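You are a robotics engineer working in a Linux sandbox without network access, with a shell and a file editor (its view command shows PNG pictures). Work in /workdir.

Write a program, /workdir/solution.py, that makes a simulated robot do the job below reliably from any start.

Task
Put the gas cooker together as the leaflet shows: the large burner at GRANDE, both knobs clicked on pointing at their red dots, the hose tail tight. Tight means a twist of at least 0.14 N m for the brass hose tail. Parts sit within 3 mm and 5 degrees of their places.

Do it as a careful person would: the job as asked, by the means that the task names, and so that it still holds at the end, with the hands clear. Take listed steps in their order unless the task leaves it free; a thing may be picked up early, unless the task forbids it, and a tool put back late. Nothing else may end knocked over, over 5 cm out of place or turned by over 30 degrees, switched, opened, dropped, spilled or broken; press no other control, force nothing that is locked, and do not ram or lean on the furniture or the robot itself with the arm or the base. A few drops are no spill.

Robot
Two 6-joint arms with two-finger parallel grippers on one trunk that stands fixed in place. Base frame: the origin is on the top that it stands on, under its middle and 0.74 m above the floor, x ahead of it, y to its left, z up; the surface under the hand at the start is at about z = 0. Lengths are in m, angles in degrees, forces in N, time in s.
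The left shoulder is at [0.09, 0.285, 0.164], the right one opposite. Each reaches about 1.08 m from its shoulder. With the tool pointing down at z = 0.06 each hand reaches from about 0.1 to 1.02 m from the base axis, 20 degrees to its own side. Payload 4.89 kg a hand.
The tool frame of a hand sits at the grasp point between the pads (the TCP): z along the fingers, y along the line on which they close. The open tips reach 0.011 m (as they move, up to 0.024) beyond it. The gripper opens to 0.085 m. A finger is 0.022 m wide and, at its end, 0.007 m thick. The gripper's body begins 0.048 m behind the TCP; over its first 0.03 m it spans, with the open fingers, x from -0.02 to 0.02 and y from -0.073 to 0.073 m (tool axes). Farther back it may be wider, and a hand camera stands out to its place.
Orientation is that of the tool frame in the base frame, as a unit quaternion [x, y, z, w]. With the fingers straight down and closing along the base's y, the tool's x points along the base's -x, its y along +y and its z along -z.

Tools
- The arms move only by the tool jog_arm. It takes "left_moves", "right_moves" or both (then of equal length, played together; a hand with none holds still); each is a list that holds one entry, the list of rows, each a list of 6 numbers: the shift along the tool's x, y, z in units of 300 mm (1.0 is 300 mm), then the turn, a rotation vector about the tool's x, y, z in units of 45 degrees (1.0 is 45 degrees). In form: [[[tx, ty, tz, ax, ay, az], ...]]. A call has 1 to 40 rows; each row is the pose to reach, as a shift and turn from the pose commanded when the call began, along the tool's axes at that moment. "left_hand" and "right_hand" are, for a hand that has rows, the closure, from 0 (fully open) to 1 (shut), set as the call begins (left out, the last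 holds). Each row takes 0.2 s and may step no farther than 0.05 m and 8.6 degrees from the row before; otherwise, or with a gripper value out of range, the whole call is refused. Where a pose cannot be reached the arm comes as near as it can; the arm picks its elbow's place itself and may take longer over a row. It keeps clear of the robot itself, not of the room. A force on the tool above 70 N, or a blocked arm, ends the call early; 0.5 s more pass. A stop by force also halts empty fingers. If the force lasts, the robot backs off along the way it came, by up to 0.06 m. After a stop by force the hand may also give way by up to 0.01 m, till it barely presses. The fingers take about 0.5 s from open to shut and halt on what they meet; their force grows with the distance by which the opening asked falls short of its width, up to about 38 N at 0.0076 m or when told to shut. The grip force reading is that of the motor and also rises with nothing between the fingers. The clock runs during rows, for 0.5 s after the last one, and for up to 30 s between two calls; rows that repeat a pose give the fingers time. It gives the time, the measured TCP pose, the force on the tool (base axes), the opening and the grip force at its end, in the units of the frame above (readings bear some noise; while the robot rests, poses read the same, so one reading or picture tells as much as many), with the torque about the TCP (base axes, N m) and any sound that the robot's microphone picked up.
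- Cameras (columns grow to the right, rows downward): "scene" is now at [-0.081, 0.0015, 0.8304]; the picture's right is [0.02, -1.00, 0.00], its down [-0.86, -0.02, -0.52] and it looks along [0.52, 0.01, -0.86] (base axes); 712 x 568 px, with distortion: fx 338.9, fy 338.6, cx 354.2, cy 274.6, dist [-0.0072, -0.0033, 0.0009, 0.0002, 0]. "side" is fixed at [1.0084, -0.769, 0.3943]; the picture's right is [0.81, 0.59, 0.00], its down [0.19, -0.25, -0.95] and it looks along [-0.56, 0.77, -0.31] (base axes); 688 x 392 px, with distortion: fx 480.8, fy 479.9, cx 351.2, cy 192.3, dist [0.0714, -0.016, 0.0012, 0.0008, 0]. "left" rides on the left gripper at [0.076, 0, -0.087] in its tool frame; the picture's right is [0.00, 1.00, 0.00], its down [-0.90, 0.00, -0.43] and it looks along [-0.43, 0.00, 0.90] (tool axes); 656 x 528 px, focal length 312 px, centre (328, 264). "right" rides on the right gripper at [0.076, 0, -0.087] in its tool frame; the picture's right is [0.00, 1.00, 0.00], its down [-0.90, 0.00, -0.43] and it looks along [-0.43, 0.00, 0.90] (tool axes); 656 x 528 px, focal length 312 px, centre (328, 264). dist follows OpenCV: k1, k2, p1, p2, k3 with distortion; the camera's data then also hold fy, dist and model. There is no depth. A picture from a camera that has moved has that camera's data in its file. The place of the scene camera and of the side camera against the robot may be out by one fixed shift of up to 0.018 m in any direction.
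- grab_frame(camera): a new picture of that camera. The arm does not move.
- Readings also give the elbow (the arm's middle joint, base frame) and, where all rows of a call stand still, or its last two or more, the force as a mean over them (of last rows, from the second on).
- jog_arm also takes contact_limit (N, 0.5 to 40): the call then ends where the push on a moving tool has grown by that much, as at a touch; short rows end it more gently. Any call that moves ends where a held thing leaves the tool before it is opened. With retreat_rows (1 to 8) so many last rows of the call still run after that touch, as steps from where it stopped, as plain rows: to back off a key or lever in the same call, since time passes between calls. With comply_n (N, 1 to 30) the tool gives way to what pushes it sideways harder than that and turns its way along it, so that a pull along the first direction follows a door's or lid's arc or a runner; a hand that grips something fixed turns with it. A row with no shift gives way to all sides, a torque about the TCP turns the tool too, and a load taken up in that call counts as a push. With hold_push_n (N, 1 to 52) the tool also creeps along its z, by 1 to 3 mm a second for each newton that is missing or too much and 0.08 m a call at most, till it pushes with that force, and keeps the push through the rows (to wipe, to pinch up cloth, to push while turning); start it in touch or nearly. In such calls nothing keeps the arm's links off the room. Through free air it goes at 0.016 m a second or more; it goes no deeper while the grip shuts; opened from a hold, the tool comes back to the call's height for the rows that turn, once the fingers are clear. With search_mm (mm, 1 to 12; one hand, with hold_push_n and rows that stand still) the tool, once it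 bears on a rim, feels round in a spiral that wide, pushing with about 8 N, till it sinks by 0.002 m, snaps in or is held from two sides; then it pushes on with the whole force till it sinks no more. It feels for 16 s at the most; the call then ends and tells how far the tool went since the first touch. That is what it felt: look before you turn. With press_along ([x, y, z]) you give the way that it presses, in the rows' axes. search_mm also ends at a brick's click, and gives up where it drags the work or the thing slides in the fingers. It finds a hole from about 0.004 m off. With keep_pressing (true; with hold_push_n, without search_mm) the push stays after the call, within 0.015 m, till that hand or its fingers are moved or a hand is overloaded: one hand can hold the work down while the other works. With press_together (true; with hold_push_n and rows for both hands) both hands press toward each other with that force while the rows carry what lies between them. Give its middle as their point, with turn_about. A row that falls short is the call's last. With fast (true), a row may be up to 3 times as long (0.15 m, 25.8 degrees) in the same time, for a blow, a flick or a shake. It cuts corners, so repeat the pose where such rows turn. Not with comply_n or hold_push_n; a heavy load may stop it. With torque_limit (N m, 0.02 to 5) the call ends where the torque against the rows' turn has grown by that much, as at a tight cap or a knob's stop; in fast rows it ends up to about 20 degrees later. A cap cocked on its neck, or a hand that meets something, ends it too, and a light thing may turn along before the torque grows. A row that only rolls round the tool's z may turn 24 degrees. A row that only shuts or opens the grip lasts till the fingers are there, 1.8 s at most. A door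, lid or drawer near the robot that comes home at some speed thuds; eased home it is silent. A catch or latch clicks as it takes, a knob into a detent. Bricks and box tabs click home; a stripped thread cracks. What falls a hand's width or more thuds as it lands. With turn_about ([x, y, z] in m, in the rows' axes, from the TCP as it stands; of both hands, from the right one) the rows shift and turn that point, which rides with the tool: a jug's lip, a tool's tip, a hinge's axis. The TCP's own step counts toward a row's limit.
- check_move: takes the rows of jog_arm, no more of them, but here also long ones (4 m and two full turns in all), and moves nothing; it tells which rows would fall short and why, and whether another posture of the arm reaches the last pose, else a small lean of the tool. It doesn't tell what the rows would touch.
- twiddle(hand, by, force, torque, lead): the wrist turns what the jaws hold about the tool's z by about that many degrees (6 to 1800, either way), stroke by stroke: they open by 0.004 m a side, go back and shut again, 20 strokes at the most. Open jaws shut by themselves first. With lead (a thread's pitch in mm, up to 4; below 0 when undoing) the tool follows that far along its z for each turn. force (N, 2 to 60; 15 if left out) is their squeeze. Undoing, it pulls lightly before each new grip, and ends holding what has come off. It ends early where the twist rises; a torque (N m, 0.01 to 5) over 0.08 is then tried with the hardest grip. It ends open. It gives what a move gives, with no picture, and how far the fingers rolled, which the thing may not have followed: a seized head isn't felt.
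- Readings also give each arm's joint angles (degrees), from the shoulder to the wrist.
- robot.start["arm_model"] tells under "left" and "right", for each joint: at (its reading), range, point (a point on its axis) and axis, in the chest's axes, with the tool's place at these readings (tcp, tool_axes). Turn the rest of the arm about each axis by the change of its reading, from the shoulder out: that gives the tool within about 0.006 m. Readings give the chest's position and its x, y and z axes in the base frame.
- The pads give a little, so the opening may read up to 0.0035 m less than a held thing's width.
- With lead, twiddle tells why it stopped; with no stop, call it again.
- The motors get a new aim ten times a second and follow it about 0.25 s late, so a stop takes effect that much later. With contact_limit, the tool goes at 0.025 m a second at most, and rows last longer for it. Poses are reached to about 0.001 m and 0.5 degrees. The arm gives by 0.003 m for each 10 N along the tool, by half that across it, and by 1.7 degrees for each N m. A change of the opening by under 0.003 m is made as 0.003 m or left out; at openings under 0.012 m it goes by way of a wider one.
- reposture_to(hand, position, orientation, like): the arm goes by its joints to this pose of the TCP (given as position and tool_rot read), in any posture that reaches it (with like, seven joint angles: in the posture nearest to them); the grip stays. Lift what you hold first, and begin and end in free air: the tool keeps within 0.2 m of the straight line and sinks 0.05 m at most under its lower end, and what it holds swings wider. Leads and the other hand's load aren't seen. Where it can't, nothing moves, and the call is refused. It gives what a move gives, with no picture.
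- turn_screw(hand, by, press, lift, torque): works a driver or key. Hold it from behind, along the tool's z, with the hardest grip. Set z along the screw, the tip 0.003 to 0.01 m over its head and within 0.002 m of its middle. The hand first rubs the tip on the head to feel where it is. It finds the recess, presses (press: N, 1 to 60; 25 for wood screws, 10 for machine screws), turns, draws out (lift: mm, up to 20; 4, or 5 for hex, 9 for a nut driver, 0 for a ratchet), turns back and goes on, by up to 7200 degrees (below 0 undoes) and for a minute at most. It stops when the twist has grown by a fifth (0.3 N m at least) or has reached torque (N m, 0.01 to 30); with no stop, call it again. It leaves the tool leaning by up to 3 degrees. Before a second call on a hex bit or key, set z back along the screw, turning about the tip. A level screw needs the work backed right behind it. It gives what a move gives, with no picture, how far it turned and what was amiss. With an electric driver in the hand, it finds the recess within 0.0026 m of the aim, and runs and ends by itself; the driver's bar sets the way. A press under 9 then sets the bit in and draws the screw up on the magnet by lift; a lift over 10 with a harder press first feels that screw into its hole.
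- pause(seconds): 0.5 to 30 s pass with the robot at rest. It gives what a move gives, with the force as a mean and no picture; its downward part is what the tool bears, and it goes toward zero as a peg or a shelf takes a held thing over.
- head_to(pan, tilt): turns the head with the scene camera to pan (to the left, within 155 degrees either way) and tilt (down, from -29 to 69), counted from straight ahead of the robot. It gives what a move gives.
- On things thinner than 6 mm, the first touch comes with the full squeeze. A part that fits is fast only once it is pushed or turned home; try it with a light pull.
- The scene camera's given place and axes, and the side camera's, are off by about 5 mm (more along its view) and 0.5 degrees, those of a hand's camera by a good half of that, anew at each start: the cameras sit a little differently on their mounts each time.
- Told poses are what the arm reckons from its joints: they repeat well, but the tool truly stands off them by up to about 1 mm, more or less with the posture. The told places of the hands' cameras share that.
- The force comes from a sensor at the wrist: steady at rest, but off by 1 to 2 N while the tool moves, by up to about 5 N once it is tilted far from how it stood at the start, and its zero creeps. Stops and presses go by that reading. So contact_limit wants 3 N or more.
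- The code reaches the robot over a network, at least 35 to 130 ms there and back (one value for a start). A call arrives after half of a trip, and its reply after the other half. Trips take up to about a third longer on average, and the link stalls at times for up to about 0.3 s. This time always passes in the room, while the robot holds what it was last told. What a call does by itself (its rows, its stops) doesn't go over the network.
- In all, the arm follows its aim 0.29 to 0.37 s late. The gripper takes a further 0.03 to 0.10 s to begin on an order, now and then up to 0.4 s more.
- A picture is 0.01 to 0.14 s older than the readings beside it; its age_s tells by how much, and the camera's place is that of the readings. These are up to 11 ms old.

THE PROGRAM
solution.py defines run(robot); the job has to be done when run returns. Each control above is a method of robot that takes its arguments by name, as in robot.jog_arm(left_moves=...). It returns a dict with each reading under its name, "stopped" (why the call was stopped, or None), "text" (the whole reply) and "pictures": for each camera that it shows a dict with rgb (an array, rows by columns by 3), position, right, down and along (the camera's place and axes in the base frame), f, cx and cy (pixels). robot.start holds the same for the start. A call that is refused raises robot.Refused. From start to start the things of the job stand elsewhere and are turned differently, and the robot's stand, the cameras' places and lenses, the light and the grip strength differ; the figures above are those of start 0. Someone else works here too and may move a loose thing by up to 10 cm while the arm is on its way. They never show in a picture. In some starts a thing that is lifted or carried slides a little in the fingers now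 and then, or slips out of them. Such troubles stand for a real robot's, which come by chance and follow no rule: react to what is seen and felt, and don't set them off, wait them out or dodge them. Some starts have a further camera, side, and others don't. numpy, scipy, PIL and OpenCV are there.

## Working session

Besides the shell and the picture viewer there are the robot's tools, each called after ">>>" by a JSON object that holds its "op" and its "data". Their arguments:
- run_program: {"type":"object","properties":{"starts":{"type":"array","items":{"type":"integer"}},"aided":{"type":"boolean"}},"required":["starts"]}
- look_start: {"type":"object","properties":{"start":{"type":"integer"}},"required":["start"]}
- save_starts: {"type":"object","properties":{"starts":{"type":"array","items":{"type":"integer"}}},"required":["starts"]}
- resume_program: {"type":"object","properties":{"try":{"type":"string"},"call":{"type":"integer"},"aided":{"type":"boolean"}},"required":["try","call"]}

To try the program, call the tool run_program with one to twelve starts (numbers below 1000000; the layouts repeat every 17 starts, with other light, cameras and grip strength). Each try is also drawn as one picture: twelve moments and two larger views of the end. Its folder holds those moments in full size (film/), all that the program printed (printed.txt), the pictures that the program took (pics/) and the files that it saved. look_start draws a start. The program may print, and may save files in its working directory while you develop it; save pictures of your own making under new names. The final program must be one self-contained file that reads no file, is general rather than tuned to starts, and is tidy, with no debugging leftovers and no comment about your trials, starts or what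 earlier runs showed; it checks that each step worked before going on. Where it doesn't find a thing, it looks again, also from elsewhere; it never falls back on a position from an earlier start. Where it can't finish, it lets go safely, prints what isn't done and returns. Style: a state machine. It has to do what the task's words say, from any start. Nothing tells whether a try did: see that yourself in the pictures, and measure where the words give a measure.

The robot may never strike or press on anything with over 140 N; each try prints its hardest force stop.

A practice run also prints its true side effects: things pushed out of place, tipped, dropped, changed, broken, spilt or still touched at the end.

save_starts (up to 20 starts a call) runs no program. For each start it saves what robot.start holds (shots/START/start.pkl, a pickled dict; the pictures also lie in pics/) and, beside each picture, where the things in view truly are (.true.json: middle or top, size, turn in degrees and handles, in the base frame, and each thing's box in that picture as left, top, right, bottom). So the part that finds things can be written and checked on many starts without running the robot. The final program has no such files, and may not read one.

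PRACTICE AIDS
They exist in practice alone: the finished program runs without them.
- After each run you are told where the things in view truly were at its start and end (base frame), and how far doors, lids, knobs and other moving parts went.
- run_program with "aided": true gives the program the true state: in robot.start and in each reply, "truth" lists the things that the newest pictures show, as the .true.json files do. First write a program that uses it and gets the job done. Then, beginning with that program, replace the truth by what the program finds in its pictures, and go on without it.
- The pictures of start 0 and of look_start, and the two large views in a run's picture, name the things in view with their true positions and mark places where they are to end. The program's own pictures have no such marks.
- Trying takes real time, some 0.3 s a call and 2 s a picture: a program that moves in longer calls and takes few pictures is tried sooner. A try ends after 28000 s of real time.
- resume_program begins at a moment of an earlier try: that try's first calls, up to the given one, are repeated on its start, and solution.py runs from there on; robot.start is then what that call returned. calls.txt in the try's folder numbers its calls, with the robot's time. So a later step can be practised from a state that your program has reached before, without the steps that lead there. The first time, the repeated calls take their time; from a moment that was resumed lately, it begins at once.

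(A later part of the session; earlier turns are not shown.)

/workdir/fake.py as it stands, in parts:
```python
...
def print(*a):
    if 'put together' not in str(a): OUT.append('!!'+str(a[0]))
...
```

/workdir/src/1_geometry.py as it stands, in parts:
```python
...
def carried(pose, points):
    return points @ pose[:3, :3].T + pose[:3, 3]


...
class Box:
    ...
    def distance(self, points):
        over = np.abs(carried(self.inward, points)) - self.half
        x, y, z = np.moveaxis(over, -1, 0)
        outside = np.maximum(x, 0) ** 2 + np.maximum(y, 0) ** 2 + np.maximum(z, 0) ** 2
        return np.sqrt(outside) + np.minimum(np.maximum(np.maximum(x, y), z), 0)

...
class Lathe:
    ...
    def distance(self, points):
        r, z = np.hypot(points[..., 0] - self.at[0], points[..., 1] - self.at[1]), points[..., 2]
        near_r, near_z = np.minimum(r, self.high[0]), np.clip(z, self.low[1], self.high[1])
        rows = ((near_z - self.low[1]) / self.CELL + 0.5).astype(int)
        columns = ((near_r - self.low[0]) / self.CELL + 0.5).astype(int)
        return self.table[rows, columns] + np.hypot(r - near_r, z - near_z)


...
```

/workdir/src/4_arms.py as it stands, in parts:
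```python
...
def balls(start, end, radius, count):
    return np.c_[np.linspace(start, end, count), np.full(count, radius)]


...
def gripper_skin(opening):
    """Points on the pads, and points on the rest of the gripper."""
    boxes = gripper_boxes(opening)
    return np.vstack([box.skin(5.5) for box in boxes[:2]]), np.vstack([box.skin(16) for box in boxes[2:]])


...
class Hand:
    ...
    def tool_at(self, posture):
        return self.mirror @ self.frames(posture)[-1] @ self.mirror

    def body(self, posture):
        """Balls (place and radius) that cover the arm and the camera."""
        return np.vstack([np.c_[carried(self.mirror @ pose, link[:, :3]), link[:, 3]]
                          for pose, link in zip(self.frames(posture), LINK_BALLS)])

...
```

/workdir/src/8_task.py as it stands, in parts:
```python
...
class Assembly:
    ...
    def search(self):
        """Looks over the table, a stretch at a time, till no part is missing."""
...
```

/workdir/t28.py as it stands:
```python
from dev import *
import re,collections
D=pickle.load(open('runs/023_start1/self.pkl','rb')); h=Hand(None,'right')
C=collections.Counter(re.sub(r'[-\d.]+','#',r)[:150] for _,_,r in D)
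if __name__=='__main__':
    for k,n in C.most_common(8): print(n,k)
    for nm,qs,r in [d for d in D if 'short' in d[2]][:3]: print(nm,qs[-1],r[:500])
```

```bash
cd /workdir && cat > t29.py <<'E'
from t28 import *
G=[];B=[]
for nm,qs,r in D:
    m=re.search(r'short: row (\d+)',r); k=int(m.group(1))-1 if m else 16
    G+=qs[max(0,k-3):k]
    if m: B.append((qs[k],re.search(r'short by ([\d.]+)',r).group(1),re.search(r'\(row \d+: ([^;]*)',r).group(1)))
def feats(q):
    b=h.body(q); n=np.cumsum([len(x) for x in LINK_BALLS]); up=b[n[0]:n[0]+8]; fore=b[n[1]:n[2]]; wr=b[n[2]:n[3]]; tl=b[n[3]:]
    base=balls((60,-420,0),(60,-420,164),75,5)
    g=lambda A,Bb:(norm(A[:,None,:3]-Bb[:,:3],axis=2)-A[:,3:]-Bb[:,3]).min()
    ends=np.r_[wr,tl]
    return g(wr,base),g(tl,base),g(wr,b[:72]),g(wr,up),g(tl,up),g(tl,fore),g(fore,base),q[2]
FG=np.array([feats(q) for q in G]); FB=np.array([feats(q) for q,_,_ in B])
print('wr-base tl-base wr-hous wr-up tl-up tl-fore fore-base elbow'); print('good min',FG.min(0),FG.max(0)[-1],np.percentile(FG,1,axis=0)); print(collections.Counter(b[2] for b in B))
for (q,s,_),f in list(zip(B,FB))[:26]: print(q.round(),s,f.round())
E
python3 t29.py
```

```text
wr-base tl-base wr-hous wr-up tl-up tl-fore fore-base elbow
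good min [ 43.54  30.33  32.18  27.58  18.95 -35.86  40.19  23.25] 156.9803175659908 [79.85 95.21 71.37 61.72 81.02  1.77 77.84 33.13]
Counter({"the arm would meet the robot's body": 50, 'the arm would meet the other arm': 3})
[-20. -16. 134.  53.  11. 133.] 0.013 [199. 126. 201. 166. 121.  66. 184. 134.]
[-108.  -21.  132.   49.    9.   -1.] 0.004 [209. 145. 209. 173.  81.  67. 192. 132.]
[-131.  -30.  130.   55.  -12.   87.] 0.004 [216.  95. 196. 187.  94.  67. 202. 130.]
[-42.  -5. 130.  76.  -9. 156.] 0.013 [226. 110. 208. 189. 104.  67. 205. 130.]
[ 38.  23. 115. -11. -58. 104.] 0.005 [316. 423. 302. 230. 328.  27. 264. 115.]
[-14.  11. 133.  94.   2. -28.] 0.026 [206. 114. 186. 175.  73.  68. 189. 133.]
[ 67.  -5. 144.  92. -65. -79.] 0.015 [130.   4. 100. 118.  54.  20. 129. 144.]
[  -8.  -64.  134.    5.   -3. -132.] 0.019 [195. 123. 196. 163. 117.  68. 180. 134.]
[ 10.  11. 123.   8. -64.  89.] 0.01 [270. 345. 257. 201. 326.  20. 236. 123.]
[-114.  -60.  143.   -1.    2.   97.] 0.028 [139.  85. 140. 116. 121.  68. 133. 143.]
[ 29.  58.  29.  93. -27. -34.] 0.028 [645. 543. 640. 279. 157.  22. 355.  29.]
[-53. -10. 140.  57. -19.  64.] 0.022 [158.  74. 161. 134. 114.  52. 150. 140.]
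[-18. -52. 136.  12.   6. -33.] 0.013 [184. 136. 187. 154.  89.  68. 172. 136.]
[-141.  -11.  146.   62.   24.   94.] 0.006 [118.  53. 119. 104.  84.  61. 114. 146.]
[-74. -37. 135.  40.  -5. -21.] 0.027 [191. 103. 184. 164.  56.  67. 178. 135.]
[-27. -39. 132.  32.  14. -58.] 0.008 [211. 151. 209. 175. 120.  65. 194. 132.]
[-121.  -36.  142.   32.    7.   -0.] 0.025 [146.  94. 149. 124.  41.  68. 139. 142.]
[-67.  16. 138.  99. -29. -51.] 0.031 [173.  70. 159. 151.  33.  57. 163. 138.]
[ 60.  21.  90.  22. -60. -56.] 0.016 [452. 432. 444. 262. 369.  25. 306.  90.]
[ -4. -28. 132.  55.  -8.  31.] 0.032 [213. 109. 192. 181.  90.  63. 195. 132.]
[ 25.   4. 139. -53. -61. 117.] 0.025 [163. 275. 149. 136. 196.  24. 155. 139.]
[-43. -27. 133.  54.   2.  58.] 0.025 [206.  84. 191. 175.  84.  68. 189. 133.]
[-13.  -9. 129.  76.   8. 143.] 0.015 [223.  98. 204. 193.  95.  67. 208. 129.]
[ 55.  21.  69.  17.   3. -87.] 0.044 [549. 552. 543. 263. 371.  68. 327.  69.]
[ 51.  20.  59.  33.   4. -76.] 0.012 [585. 533. 585. 268. 310.  68. 336.  59.]
[-94. -64. 132.  16.   9. 113.] 0.026 [212.  83. 197. 179.  99.  67. 194. 132.]
```

```bash
cd /workdir && cat > t30.py <<'E'
exec(open('t29.py').read().split('def feats')[0])
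def feats(q):
    b=h.body(q); n=np.cumsum([len(x) for x in LINK_BALLS]); up=b[n[0]:n[0]+8]; fore=b[n[1]:n[2]]; tl=b[n[3]:]
    T=h.tool_at(q); gr=np.c_[carried(T,np.vstack(gripper_skin(85))),np.zeros(sum(map(len,gripper_skin(85))))]
    base=balls((60,-420,0),(60,-420,164),75,5)
    g=lambda A,Bb:(norm(A[:,None,:3]-Bb[:,:3],axis=2)-A[:,3:]-Bb[:,3]).min()
    own=min(g(np.r_[gr,tl],np.r_[base,up,b[:72]]),999)
    return own,g(tl[5:],fore),g(tl[:5],fore),g(gr,fore),ROOM.distance(b[:,:3]).min(),q[4],q[0]
FG=np.array([feats(q) for q in G]); FB=np.array([feats(q) for q,_,_ in B])
print('own cam-fore tl-fore gr-fore room swing pan'); print(np.percentile(FG,[0,0.5,2,5],axis=0))
print(np.sort(FB[:,0]).round())
for (q,s,w),f in zip(B,FB):
    if f[0]>30: print(q.round(),s,f.round(),w[-9:])
print([q.round().tolist() for q,f in zip(G,FG) if q[4]<-56][:12])
E
python3 t30.py
```

```text
own cam-fore tl-fore gr-fore room swing pan
[[  -4.03  -35.86    9.66  -12.1   -60.39  -69.89 -142.53]
 [  19.44  -10.05   19.68   10.99   -2.79  -62.47 -109.96]
 [  36.83   18.25   29.41   25.11   51.17  -52.43  -91.37]
 [  61.38   42.13   39.73   48.75   79.57  -39.71  -69.15]]
[-24. -16. -12. -10.  -9.  -8.  -6.  -4.  -3.  -3.  -2.  -1.  -1.  -1.  -0.   0.   0.   0.   0.   1.   2.   2.   3.   3.   4.   5.   6.   7.   7.   9.  10.  10.  10.  10.  11.  12.  12.  15.  15.
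  17.  20.  26.  81. 119. 175. 182. 196. 260. 307. 328. 343. 369. 383.]
[ 38.  23. 115. -11. -58. 104.] 0.005 [328.  41.  27.   9. 160. -58.  38.] ot's body
[ 10.  11. 123.   8. -64.  89.] 0.01 [307.  25.  20.   4. 171. -64.  10.] ot's body
[ 29.  58.  29.  93. -27. -34.] 0.028 [119.  26.  22. -23. 168. -27.  29.] ot's body
[ 60.  21.  90.  22. -60. -56.] 0.016 [369.  54.  25.   7. 100. -60.  60.] ot's body
[ 25.   4. 139. -53. -61. 117.] 0.025 [196.  50.  24.   5. 166. -61.  25.] ot's body
[ 55.  21.  69.  17.   3. -87.] 0.044 [343. 170.  68. 135. 115.   3.  55.] other arm
[ 51.  20.  59.  33.   4. -76.] 0.012 [260. 167.  68. 116. 125.   4.  51.] other arm
[ 44.  56.  31.  78. -42. -56.] 0.023 [182.  36.  30.  -5. 144. -42.  44.] ot's body
[ -1. -15. 133.  70. -64. -47.] 0.015 [ 81.  39.  21.  -0. 114. -64.  -1.] ot's body
[ 54.  20.  73.   1. -12.  50.] 0.043 [383.  63.  67. 133. 116. -12.  54.] other arm
[ 52.  42. 122. -74. -65. -58.] 0.043 [175.  47.   4.  -4. 107. -65.  52.] ot's body
[[62.0, 30.0, 102.0, -56.0, -56.0, -24.0], [66.0, 33.0, 105.0, -60.0, -60.0, -26.0], [70.0, 36.0, 108.0, -64.0, -64.0, -27.0], [60.0, 20.0, 78.0, 59.0, -61.0, 30.0], [64.0, 23.0, 80.0, 64.0, -66.0, 32.0], [68.0, 25.0, 81.0, 68.0, -70.0, 35.0], [60.0, -6.0, 133.0, 81.0, -56.0, -70.0], [64.0, -6.0, 138.0, 86.0, -60.0, -75.0], [10.0, 8.0, 115.0, 7.0, -56.0, 77.0], [10.0, 10.0, 119.0, 7.0, -60.0, 83.0], [36.0, 6.0, 123.0, -4.0, -56.0, 44.0], [-44.0, -35.0, 139.0, -1.0, -59.0, 155.0]]
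```

```bash
cd /workdir && wc -l src/*.py && cat build.sh && cat src/7_motion.py
```

```text
  189 src/1_geometry.py
  132 src/2_shapes.py
  274 src/3_vision.py
  177 src/4_arms.py
  104 src/5_parts.py
  255 src/6_scene.py
  276 src/7_motion.py
  452 src/8_task.py
 1859 total
#!/bin/bash
# usage: build.sh [final | hookfile]
cd /workdir
cat src/[0-9]_*.py | cat -s | python3 -c "
import sys,re
s=sys.stdin.read()
s=re.sub(r'\n+(?=(def |class |@|# -----))', '\n\n\n', s)
s=re.sub(r'(\n@[^\n]*)\n+', r'\1\n', s)
s=re.sub(r'(\n# -----[^\n]*)\n+', r'\1\n\n', s)
s=re.sub(r'(\n(?:    [^\n]*))\n\n(?=[A-Z_]+(?:, [A-Z_]+)* = )', r'\1\n\n\n', s)
sys.stdout.write(s.rstrip()+'\n')" > solution.py
if [ "$1" != final ]; then cat devwrap.py >> solution.py; [ -n "$1" ] && cat "$1" >> solution.py; fi
python3 -m py_compile solution.py && wc -l solution.py

# ---------------------------------------------------------------- moving among the things

CAMERA_IN_TOOL = np.array([76.0, 0.0, -87.0])
APPROACH_HEIGHT = 45.0
CRUISE_HEIGHTS = (110, 140, 170, 210, 260, 320, 400, 500)
BULGES = [np.zeros(6)] + [size * joint for size in (12, -12, 25, -25) for joint in np.eye(6)[:5]]
LEAFLET_OPENING = 34.0
GRIP_LIMIT = 50.0  # the highest cost at which a grip is still tried
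UPPER_BALLS = len(LINK_BALLS[0]) + len(LINK_BALLS[1])
JOINT_WEIGHTS = np.array([1.0, 1.0, 1.0, 2.0, 2.0, 1.0])


def above(tool, height):
    """A pose of the tool drawn upward by a height, along its pads."""
    up = np.array([0, 0, 1]) - tool[2, 1] * tool[:3, 1]
    return shift(*(height * up / max(norm(up), 0.1))) @ tool


def toppling(part, tilt):
    """The cost of letting a part go at a tilt; it is at its highest where the part won't fall upright."""
    return min(12 * (max(tilt, 0) / (35 if part.shape is TAIL else 70)) ** 3, 22)


class Pilot:
    """Plans and makes the moves of one hand at a time, while the other one rests."""

    def __init__(self, link, scene):
        self.scene = scene
        self.hands = {name: Hand(link, name) for name in ("right", "left")}
        self.hand = self.hands["right"]
        self.load = None  # the part in the fingers
        self.hold = None  # its pose in the tool's frame

    def other(self, hand):
        return self.hands["left" if hand.name == "right" else "right"]

    def use(self, hand):
        """Sends the other hand to rest and goes on with this one."""
        self.hand = self.other(hand)
        if apart(self.hand.tool, self.hand.rest) > 20:
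            self.travel(self.hand.rest, FULL_OPENING)
        self.hand = hand

    def risk(self, tool, opening, without=None, spare=5.0):
        """The cost of a pose of the tool for coming near to things; endless where it can't be reached."""
        posture = self.hand.posture(tool, spare)
        if posture is None:
            return np.inf
        pads, rest = (carried(tool, skin) for skin in gripper_skin(round(opening)))
        arm, other = self.hand.body(posture), self.other(self.hand)
        other_arm = other_body(other, tuple(other.tool.ravel().round(1)))
        between = norm(arm[:, None, :3] - other_arm[:, :3], axis=2) - arm[:, 3:] - other_arm[:, 3]
        gaps = self.scene.gaps(np.r_[pads, rest], without)
        return (crowding(gaps[:len(pads)], PAD_MARGIN) + crowding(gaps[len(pads):], BODY_MARGIN)
                + crowding(self.scene.gaps(arm[:, :3], without, reach=80) - arm[:, 3], BODY_MARGIN)
                + crowding(between, ARM_MARGIN))

    def effort(self, tool):
        """How far the joints are from a pose of the tool, in degrees."""
        here, there = self.hand.posture(self.hand.tool, spare=-5), self.hand.posture(tool)
        return np.inf if there is None else norm((there - here) * JOINT_WEIGHTS)

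    def raised(self, pose, height):
        """The pose lifted to a height, and drawn in toward the shoulder as far as the arm's reach requires."""
        if height <= pose[2, 3]:
            return pose
        inward = (self.hand.shoulder - pose[:3, 3])[:2]
        poses = (shift(*(share * inward), height - pose[2, 3]) @ pose for share in np.arange(0, 0.3, 0.02))
        return next((high for high in poses if self.hand.posture(high, spare=0) is not None), pose)

    def route(self, start, goal, height, bulge):
        """The poses of the three legs of a way: straight up to a height, across by the joints, straight down."""
        top, over = self.raised(start, height), self.raised(goal, height)
        first, last = self.hand.posture(top, spare=-5), self.hand.posture(over, spare=0)
        if first is None or last is None:
            raise NoWay("a pose is out of reach")
        share = np.linspace(0, 1, int((norm(last - first) + 3 * norm(bulge)) / 0.6) + 2)[1:, None]
        across = first + share * (last - first) + np.sin(np.pi * share) * bulge
        return line(start, top), [self.hand.tool_at(posture) for posture in across], line(over, goal)

    def passing_risk(self, tool, opening):
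        """The cost of passing through a pose of the tool, with what it holds."""
        risk = self.risk(tool, opening, self.load, spare=-5)
        if self.load:
            load = carried(tool @ self.hold, self.load.shape.hull)
            risk += crowding(self.scene.gaps(load, self.load), BODY_MARGIN + 4)
        return risk + crowding(self.scene.gaps(carried(tool, np.array([[0, 0, 20.0]])), self.load), 15) / 2

    def find_way(self, start, goal, opening):
        """The legs of a free way from pose to pose, as low and as little bowed as will do; None if there is none."""
        at_ends = max(min(self.passing_risk(start, opening), 1000), min(self.passing_risk(goal, opening), 30))

        def risk(way, bound):
            up, across, down = self.route(start, goal, *way)
            worst = 0
            for pose in across[::-3] + up[3::3] + down[:-3:3]:
                if worst < bound:
                    worst = max(worst, self.passing_risk(pose, opening) - at_ends / 2)
            return worst

        heights = [0] + [height for height in CRUISE_HEIGHTS if height > min(start[2, 3], goal[2, 3])]
        ways = [(height / 200 + norm(bulge) / 8, (height, bulge)) for height in heights for bulge in BULGES]
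        cost, way = cheapest(ways, risk, at_ends / 2 + 16)
        return way and self.route(start, goal, *way)

    def travel(self, goal, opening=None):
        """Goes to a pose by a free way, if need be by way of the pose of rest."""
        hand, widest = self.hand, max(self.hand.opening, opening or 0)
        for stops in ([hand.tool, goal], [hand.tool, hand.rest, goal]):
            ways = [self.find_way(start, end, widest) for start, end in itertools.pairwise(stops)]
            if all(ways):
                for up, across, down in ways:
                    hand.follow(up)
                    hand.follow(across, opening)
                    hand.follow(down, stride=20)
                hand.settle(goal, tolerance=2.5)
                return
        raise NoWay("there is no free way to a pose")

    def look_at(self, point, distance, slant=0.0, yaws=range(0, 360, 30)):
        """Takes a picture of a point from a distance, as nearly at a slant to the vertical as the things allow."""
        options = []
        for yaw, tilt in itertools.product(yaws, (-14, -2, 11, 24, 37)):
            attitude = turn(z=yaw) @ DOWN @ turn(y=tilt)
            sight = carried(turn(y=-11), np.array([0, 0, distance]))
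            tool = shift(*(point - carried(attitude, CAMERA_IN_TOOL + sight))) @ attitude
            hidden = 10 * (self.scene.gaps(np.linspace(carried(tool, CAMERA_IN_TOOL), point, 30)[:22]).min() < 5)
            options.append((((11 - tilt - slant) / 12) ** 2 + self.effort(tool) / 100 + hidden, tool))
        _, tool = cheapest(options, lambda tool, _: 2.5 * self.risk(shift(z=-12) @ tool, FULL_OPENING, self.load), 40)
        if tool is None:
            raise NoWay("there is no pose to look from")
        self.travel(tool, None if self.load else FULL_OPENING)
        return self.hand.look()

    def choose_setting(self, part, hold, opening):
        """The cost and the pose of the tool for setting a part, held so, into its place."""
        seat = self.scene.seat_of(part)
        goals = [seat @ turn(z=yaw) @ inv(hold) for yaw in range(0, 360, part.shape.period or 30)]

        def risk(goal, _):
            return (self.risk(goal, opening, part) + self.risk(shift(z=part.entry + APPROACH_HEIGHT) @ goal, opening, part)
                    + 3 * (self.hand.posture(goal, spare=100 if part.shape is TAIL else 15) is None))

        return cheapest([(self.effort(goal) / 150, goal) for goal in goals], risk)

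    def taking_risk(self, part, grip, haste, bound):
        """The cost of coming down on a part with a grip and closing on it."""
        tool = part.pose @ grip.pose
        cost = self.effort(tool) * haste + sum(12 for failed in part.failed_grips if norm(step_between(failed, tool)) < 25)
        for lift, opening, without in ((0, grip.opening, None), (0, grip.width, part),
                                       (APPROACH_HEIGHT / 3, grip.opening, None), (APPROACH_HEIGHT, grip.opening, None)):
            if cost < bound:
                cost += self.risk(above(tool, lift), opening, without) * (1 if lift == 0 else 0.5)
        return cost

    def choose_grip(self, part, haste):
        """The grip that keeps best clear of things, both where the part lies and where it goes; None if there is none."""
        def risk(grip, bound):
            cost = self.taking_risk(part, grip, haste, bound)
            return cost + (self.choose_setting(part, inv(grip.pose), grip.width + 9)[0] if cost < bound else 0)

        _, grip = cheapest([(grip.cost, grip) for grip in part.grips], risk, GRIP_LIMIT)
        return grip or self.choose_turning_grip(part, haste)

    def choose_turning_grip(self, part, haste):
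        """A grip for a part that can't be taken as it is set: one with which it can be laid down better."""
        spots, releases, options = self.scene.free_spots(part), {}, []
        for (width, pinch), lean, aside, depth, gap in itertools.product(
                part.pinches, range(-180, 180, 15), (0, 5, -5, 9, -9), (7, 3), (16, 9)):
            pose = pinch @ turn(y=lean) @ shift(aside, 0, depth - tip_reach(width))
            slant = tilt_of(part.pose @ pose @ DOWN)
            if slant < 78:
                cost = (slant / 30) ** 2 + abs(aside) / 3 + (depth < 7) + 2 * (gap < 16)
                options.append((cost + toppling(part, abs(lean) - 75),
                                (Grip(pose, width, width + gap, 0, turning=True), (lean, width, aside, depth))))

        def risk(option, bound):
            grip, kind = option
            cost = self.taking_risk(part, grip, haste, bound)
            if cost >= bound:
                return cost
            if kind not in releases:
                release_cost, goal = self.choose_release(part, inv(grip.pose), grip.width + 10, spots)
                releases[kind] = np.inf if goal is None else release_cost - toppling(part, abs(kind[0]) - 75)
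            return cost + releases[kind]

        _, option = cheapest(options, risk, GRIP_LIMIT + 10)
        return option and option[0]

    def choose_release(self, part, hold, opening, spots):
        """The cost and the pose of the tool for letting a part go on a free spot, as nearly upright as can be."""
        options = []
        for lean, yaw in itertools.product(range(-90, 91, 10), range(0, 360, 30)):
            attitude = turn(z=yaw) @ DOWN @ turn(y=lean)
            x, y, _ = carried(attitude @ hold, part.shape.middle)
            lowest = carried(attitude @ hold, part.shape.hull)[:, 2].min()
            cost = toppling(part, tilt_of(attitude @ hold)) + (lean / 60) ** 2
            options += [(cost + fall / 4 + rank / 4, shift(*(spot - (x, y, lowest - fall))) @ attitude)
                        for (rank, spot), fall in itertools.product(enumerate(spots), (0, 6, 14))]
        return cheapest(options, lambda tool, _: self.effort(tool) / 100 + self.risk(tool, opening, part, spare=12), 40)

    def choose_leaflet_grip(self, slide):
        """The hand, and the pose of its tool, for taking the leaflet by its upper edge and sliding it along y."""
        def risk(option, _):
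            self.hand, tool = option
            poses = tool @ shift(z=-APPROACH_HEIGHT), tool, shift(y=slide) @ tool, shift(y=slide) @ tool @ shift(z=-APPROACH_HEIGHT)
            return sum(self.risk(pose, LEAFLET_OPENING, leaflet) for pose in poses)

        leaflet, working = self.scene.leaflet, self.hand
        options = []
        for hand, along, slant, half_turn in itertools.product(self.hands.values(), range(0, 191, 10), (0, 15, -15, 30), (0, 180)):
            edge = leaflet.pose @ BOARD @ shift(BOARD_LENGTH - 12, along * hand.side, 1.5)
            tool = edge @ turn(z=slant * hand.side) @ turn(y=-90) @ turn(z=90 + half_turn) @ shift(z=-12)
            options.append((along / 100 + abs(slant) / 10, (hand, tool)))
        _, option = cheapest(options, risk, 30)
        self.hand = working
        if option is None:
            raise Trouble("there is no way to take the leaflet")
        return option


class Reach:
    """How an arm's upper links could stand when it holds a part at some pose."""

    def __init__(self, hand, part, pose):
        self.costs, bodies = [], []
        for grip in part.grips:
            posture = hand.posture(pose @ grip.pose) if grip.typical else None
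            if posture is not None and hand.posture(shift(z=90) @ pose @ grip.pose) is not None:
                self.costs.append(grip.cost)
                bodies.append(hand.body(posture)[:UPPER_BALLS])
        self.balls = np.reshape(bodies, (-1, UPPER_BALLS, 4))

    def hindrance(self, leaflet):
        """A cost for how much the leaflet would be in the arm's way."""
        gaps = leaflet.distance(self.balls[..., :3]) - self.balls[..., 3]
        return min((cost + crowding(gap, BODY_MARGIN) for cost, gap in zip(self.costs, gaps)), default=1000)


class Errand:
    """The fetching of one part: which hand can do it with the leaflet at a given pose."""

    def __init__(self, pilot, part):
        seat = pilot.scene.cooker.pose @ part.seat
        self.reaches = {hand: (Reach(hand, part, levelled(part.pose)), Reach(hand, part, seat)) for hand in pilot.hands.values()}
        self.middle = (part.pose[1, 3] + seat[1, 3]) / 2

    def best_way(self, leaflet):
        """The cost, the hand that takes the part, and whether it must pass it to the other one."""
        costs = {hand: [reach.hindrance(leaflet) for reach in reaches] for hand, reaches in self.reaches.items()}
        ways = []
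        for taker, setter in itertools.product(costs, repeat=2):
            crossing = max(0, -taker.side * self.middle / 45)
            ways.append((costs[taker][0] + costs[setter][1] + crossing + 8 * (taker is not setter), taker, taker is not setter))
        return min(ways, key=lambda way: way[0])


@functools.lru_cache(maxsize=4)
def other_body(hand, tool):
    posture = hand.posture(hand.tool, spare=-5)
    return np.r_[hand.body(posture), [[*hand.tool[:3, 3], 60]]]


def cheapest(options, further_cost, limit=np.inf):
    """The (cost, option) with the least cost under a limit, once further_cost(option, bound) is added to each."""
    best = limit, None
    for cost, option in sorted(options, key=lambda entry: entry[0]):
        if cost >= best[0] - 0.3:
            break
        total = cost + further_cost(option, best[0] - cost)
        if total < best[0]:
            best = total, option
    return best
```

```bash
cd /workdir && cat src/4_arms.py
```

```text
# ---------------------------------------------------------------- the arms

DOWN = np.diag([-1.0, 1.0, -1.0, 1.0])  # the fingers straight down, closing along y
SHOULDER = np.array([60.0, -420.0, 164.0])  # of the right arm; the left is its mirror image
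UPPER_ARM, FOREARM, WRIST_SIDE, WRIST_AHEAD, WRIST_TO_TOOL = 425.0, 392.0, 134.0, 100.0, 242.0
FULL_OPENING = 85.0


def balls(start, end, radius, count):
    return np.c_[np.linspace(start, end, count), np.full(count, radius)]


def housing_balls():
    """The drum at the foot of the upper arm, which swings forward when the arm turns outward."""
    return np.array([(62 * np.cos(angle), side, 62 * np.sin(angle), 6)
                     for angle in np.radians(range(0, 360, 15)) for side in (142, 172, 202)])


LINK_BALLS = [
    housing_balls(),
    np.r_[balls((0, 138, 90), (0, 138, UPPER_ARM), 58, 8), balls((0, 0, UPPER_ARM), (0, 140, UPPER_ARM), 68, 3)],
    balls((0, 7, 60), (0, 7, FOREARM), 48, 8),
    np.r_[balls((0, 50, 0), (0, WRIST_SIDE, 0), 52, 3), balls((-20, WRIST_SIDE, 0), (100, WRIST_SIDE, 0), 52, 3)],
    np.r_[balls((0, 0, -270), (0, 0, -125), 46, 5), balls((50, 0, -108), (82, 0, -100), 28, 2)],
]


@functools.cache
def gripper_skin(opening):
    """Points on the pads, and points on the rest of the gripper."""
    boxes = gripper_boxes(opening)
    return np.vstack([box.skin(5.5) for box in boxes[:2]]), np.vstack([box.skin(16) for box in boxes[2:]])


class Trouble(Exception):
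    """A step did not go as planned."""


class NoWay(Trouble):
    """A move was not begun, for want of a free way."""


class Dropped(Trouble):
    """The held part left the fingers."""


class Hand:
    """One arm with its gripper and camera.

    A posture is (pan, lift, elbow, pitch, swing, roll), as the right arm would take it.
    """

    def __init__(self, link, name):
        self.link, self.name = link, name
        self.side = 1 if name == "left" else -1
        self.mirror = np.diag([1.0, -self.side, 1.0, 1.0])
        self.shoulder = carried(self.mirror, SHOULDER)
        self.camera = Camera()
        self.rest = shift(330, 250 * self.side, 600) @ DOWN

    @property
    def tool(self):
        pose = shift(*np.multiply(self.link.reading[self.name + "_position"], 1000))
        pose[:3, :3] = Rotation.from_quat(self.link.reading[self.name + "_tool_rot"]).as_matrix()
        return pose

    @property
    def opening(self):
        return float(np.clip(1000 * self.link.reading[self.name + "_width"], 0, FULL_OPENING))

    def posture(self, tool, spare=5.0):
        """The posture for a pose of the tool, or None where there is none with so many degrees to spare."""
        tool = self.mirror @ tool @ self.mirror
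        x, y, z = tool[:3, 3] - WRIST_TO_TOOL * tool[:3, 2] - SHOULDER
        if np.hypot(x, y) < WRIST_SIDE + 10:
            return None
        pan = np.degrees(np.arctan2(y, x) - np.arcsin(WRIST_SIDE / np.hypot(x, y)))
        pitch, swing, roll = Rotation.from_matrix((turn(z=-pan) @ tool @ DOWN)[:3, :3]).as_euler("YXZ", degrees=True)
        ahead = np.sqrt(x * x + y * y - WRIST_SIDE ** 2) - WRIST_AHEAD * np.cos(np.radians(pitch))
        up = z + WRIST_AHEAD * np.sin(np.radians(pitch))
        reach = np.hypot(ahead, up)
        if not 150 + 3 * spare < reach < min(812 - 2 * spare, 816.9) or abs(roll) > 176 - spare or abs(swing) > 75 - spare:
            return None
        elbow = np.arccos((reach ** 2 - UPPER_ARM ** 2 - FOREARM ** 2) / (2 * UPPER_ARM * FOREARM))
        lift = np.arctan2(ahead, up) - np.arctan2(FOREARM * np.sin(elbow), UPPER_ARM + FOREARM * np.cos(elbow))
        lift, elbow = np.degrees([lift, elbow])
        if not (-90 + spare < lift < 107 - spare and -61 + spare < lift + elbow - pitch < 268 - spare):
            return None
        return np.array([pan, lift, elbow, pitch, swing, roll])

    def frames(self, posture):
        """The poses of the housing, upper arm, forearm, wrist and tool, before they are mirrored."""
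        pan, lift, elbow, pitch, swing, roll = posture
        housing = shift(*SHOULDER) @ turn(z=pan)
        upper = housing @ turn(y=lift)
        fore = upper @ shift(z=UPPER_ARM) @ turn(y=elbow)
        wrist = fore @ shift(z=FOREARM) @ turn(y=pitch - lift - elbow)
        tool = wrist @ shift(WRIST_AHEAD, WRIST_SIDE) @ turn(x=swing) @ turn(z=roll) @ DOWN @ shift(z=WRIST_TO_TOOL)
        return housing, upper, fore, wrist, tool

    def tool_at(self, posture):
        return self.mirror @ self.frames(posture)[-1] @ self.mirror

    def body(self, posture):
        """Balls (place and radius) that cover the arm and the camera."""
        return np.vstack([np.c_[carried(self.mirror @ pose, link[:, :3]), link[:, 3]]
                          for pose, link in zip(self.frames(posture), LINK_BALLS)])

    def look(self):
        picture = self.link.robot.grab_frame(camera=self.name)["pictures"][self.name]
        return View(picture, self.camera, self.tool, self.opening)

    def jog(self, rows, opening=None, **options):
        """Plays rows (shift and turn from the present pose). Tells whether a touch ended them."""
        options[self.name + "_moves"] = [(np.array(rows) / [300, 300, 300, 45, 45, 45]).tolist()]
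        if opening is not None:
            options[self.name + "_hand"] = float(np.clip(1 - opening / FULL_OPENING, 0, 1))
        reply = self.link.call("jog_arm", **options)
        stopped = reply["stopped"] or ""
        if "left the tool" in stopped:
            raise Dropped(stopped)
        feeling = options.keys() & {"contact_limit", "hold_push_n", "torque_limit"}
        if (stopped and not feeling) or "out of reach" in reply["text"]:
            raise Trouble(stopped or "a pose was out of reach")
        if not feeling and np.any(rows) and norm(reply[self.name + "_force"]) > 15:
            raise Trouble("the hand bears on something")
        return bool(stopped)

    def follow(self, path, opening=None, stride=45.0, **options):
        """Goes through a close series of poses in as few rows as will do. Tells whether a touch ended it."""
        done = 0
        while done < len(path):
            start, rows = self.tool, [np.zeros(6)]
            ahead = [step_between(start, pose) for pose in path[done:]]
            for row, following in zip(ahead, ahead[1:] + [None]):
                done += 1
                if following is None or norm((following - rows[-1])[:3]) > stride or norm((following - rows[-1])[3:]) > 8.2:
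                    rows.append(row)
                    if len(rows) > 36 or norm(row[3:]) > 150:
                        break
            settling = [] if options else rows[-1:]
            if self.jog(rows[1:] + settling, opening, **options):
                return True
        return False

    def straight(self, goal, opening=None, stride=45.0, **options):
        return self.follow(line(self.tool, goal, min(stride, 8)) or [goal], opening, stride, **options)

    def settle(self, goal, opening=None, stride=45.0, tolerance=1.2):
        """Goes straight to a pose unless it is there already, and once more if it falls short."""
        for _ in range(2):
            if norm(step_between(self.tool, goal)) > tolerance or abs((opening or self.opening) - self.opening) > 3:
                self.straight(goal, opening, stride)

    def grip(self, opening):
        self.jog(np.zeros((3, 6)), opening)

    def press(self, force, rows=5, **options):
        """Pushes straight down with a force."""
        self.jog(np.zeros((rows, 6)), hold_push_n=force, press_along=(-self.tool[2, :3]).tolist(), **options)


class Link:
    """The robot, with its newest readings and the sounds that it has heard."""

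    def __init__(self, robot):
        self.robot, self.reading, self.sounds = robot, robot.start, []

    def call(self, control, **arguments):
        try:
            self.reading = getattr(self.robot, control)(**arguments)
        except self.robot.Refused as refusal:
            raise Trouble(f"the robot refused: {refusal}") from refusal
        self.sounds += [line for line in self.reading["text"].split("\n") if line.startswith("heard")]
        return self.reading
```

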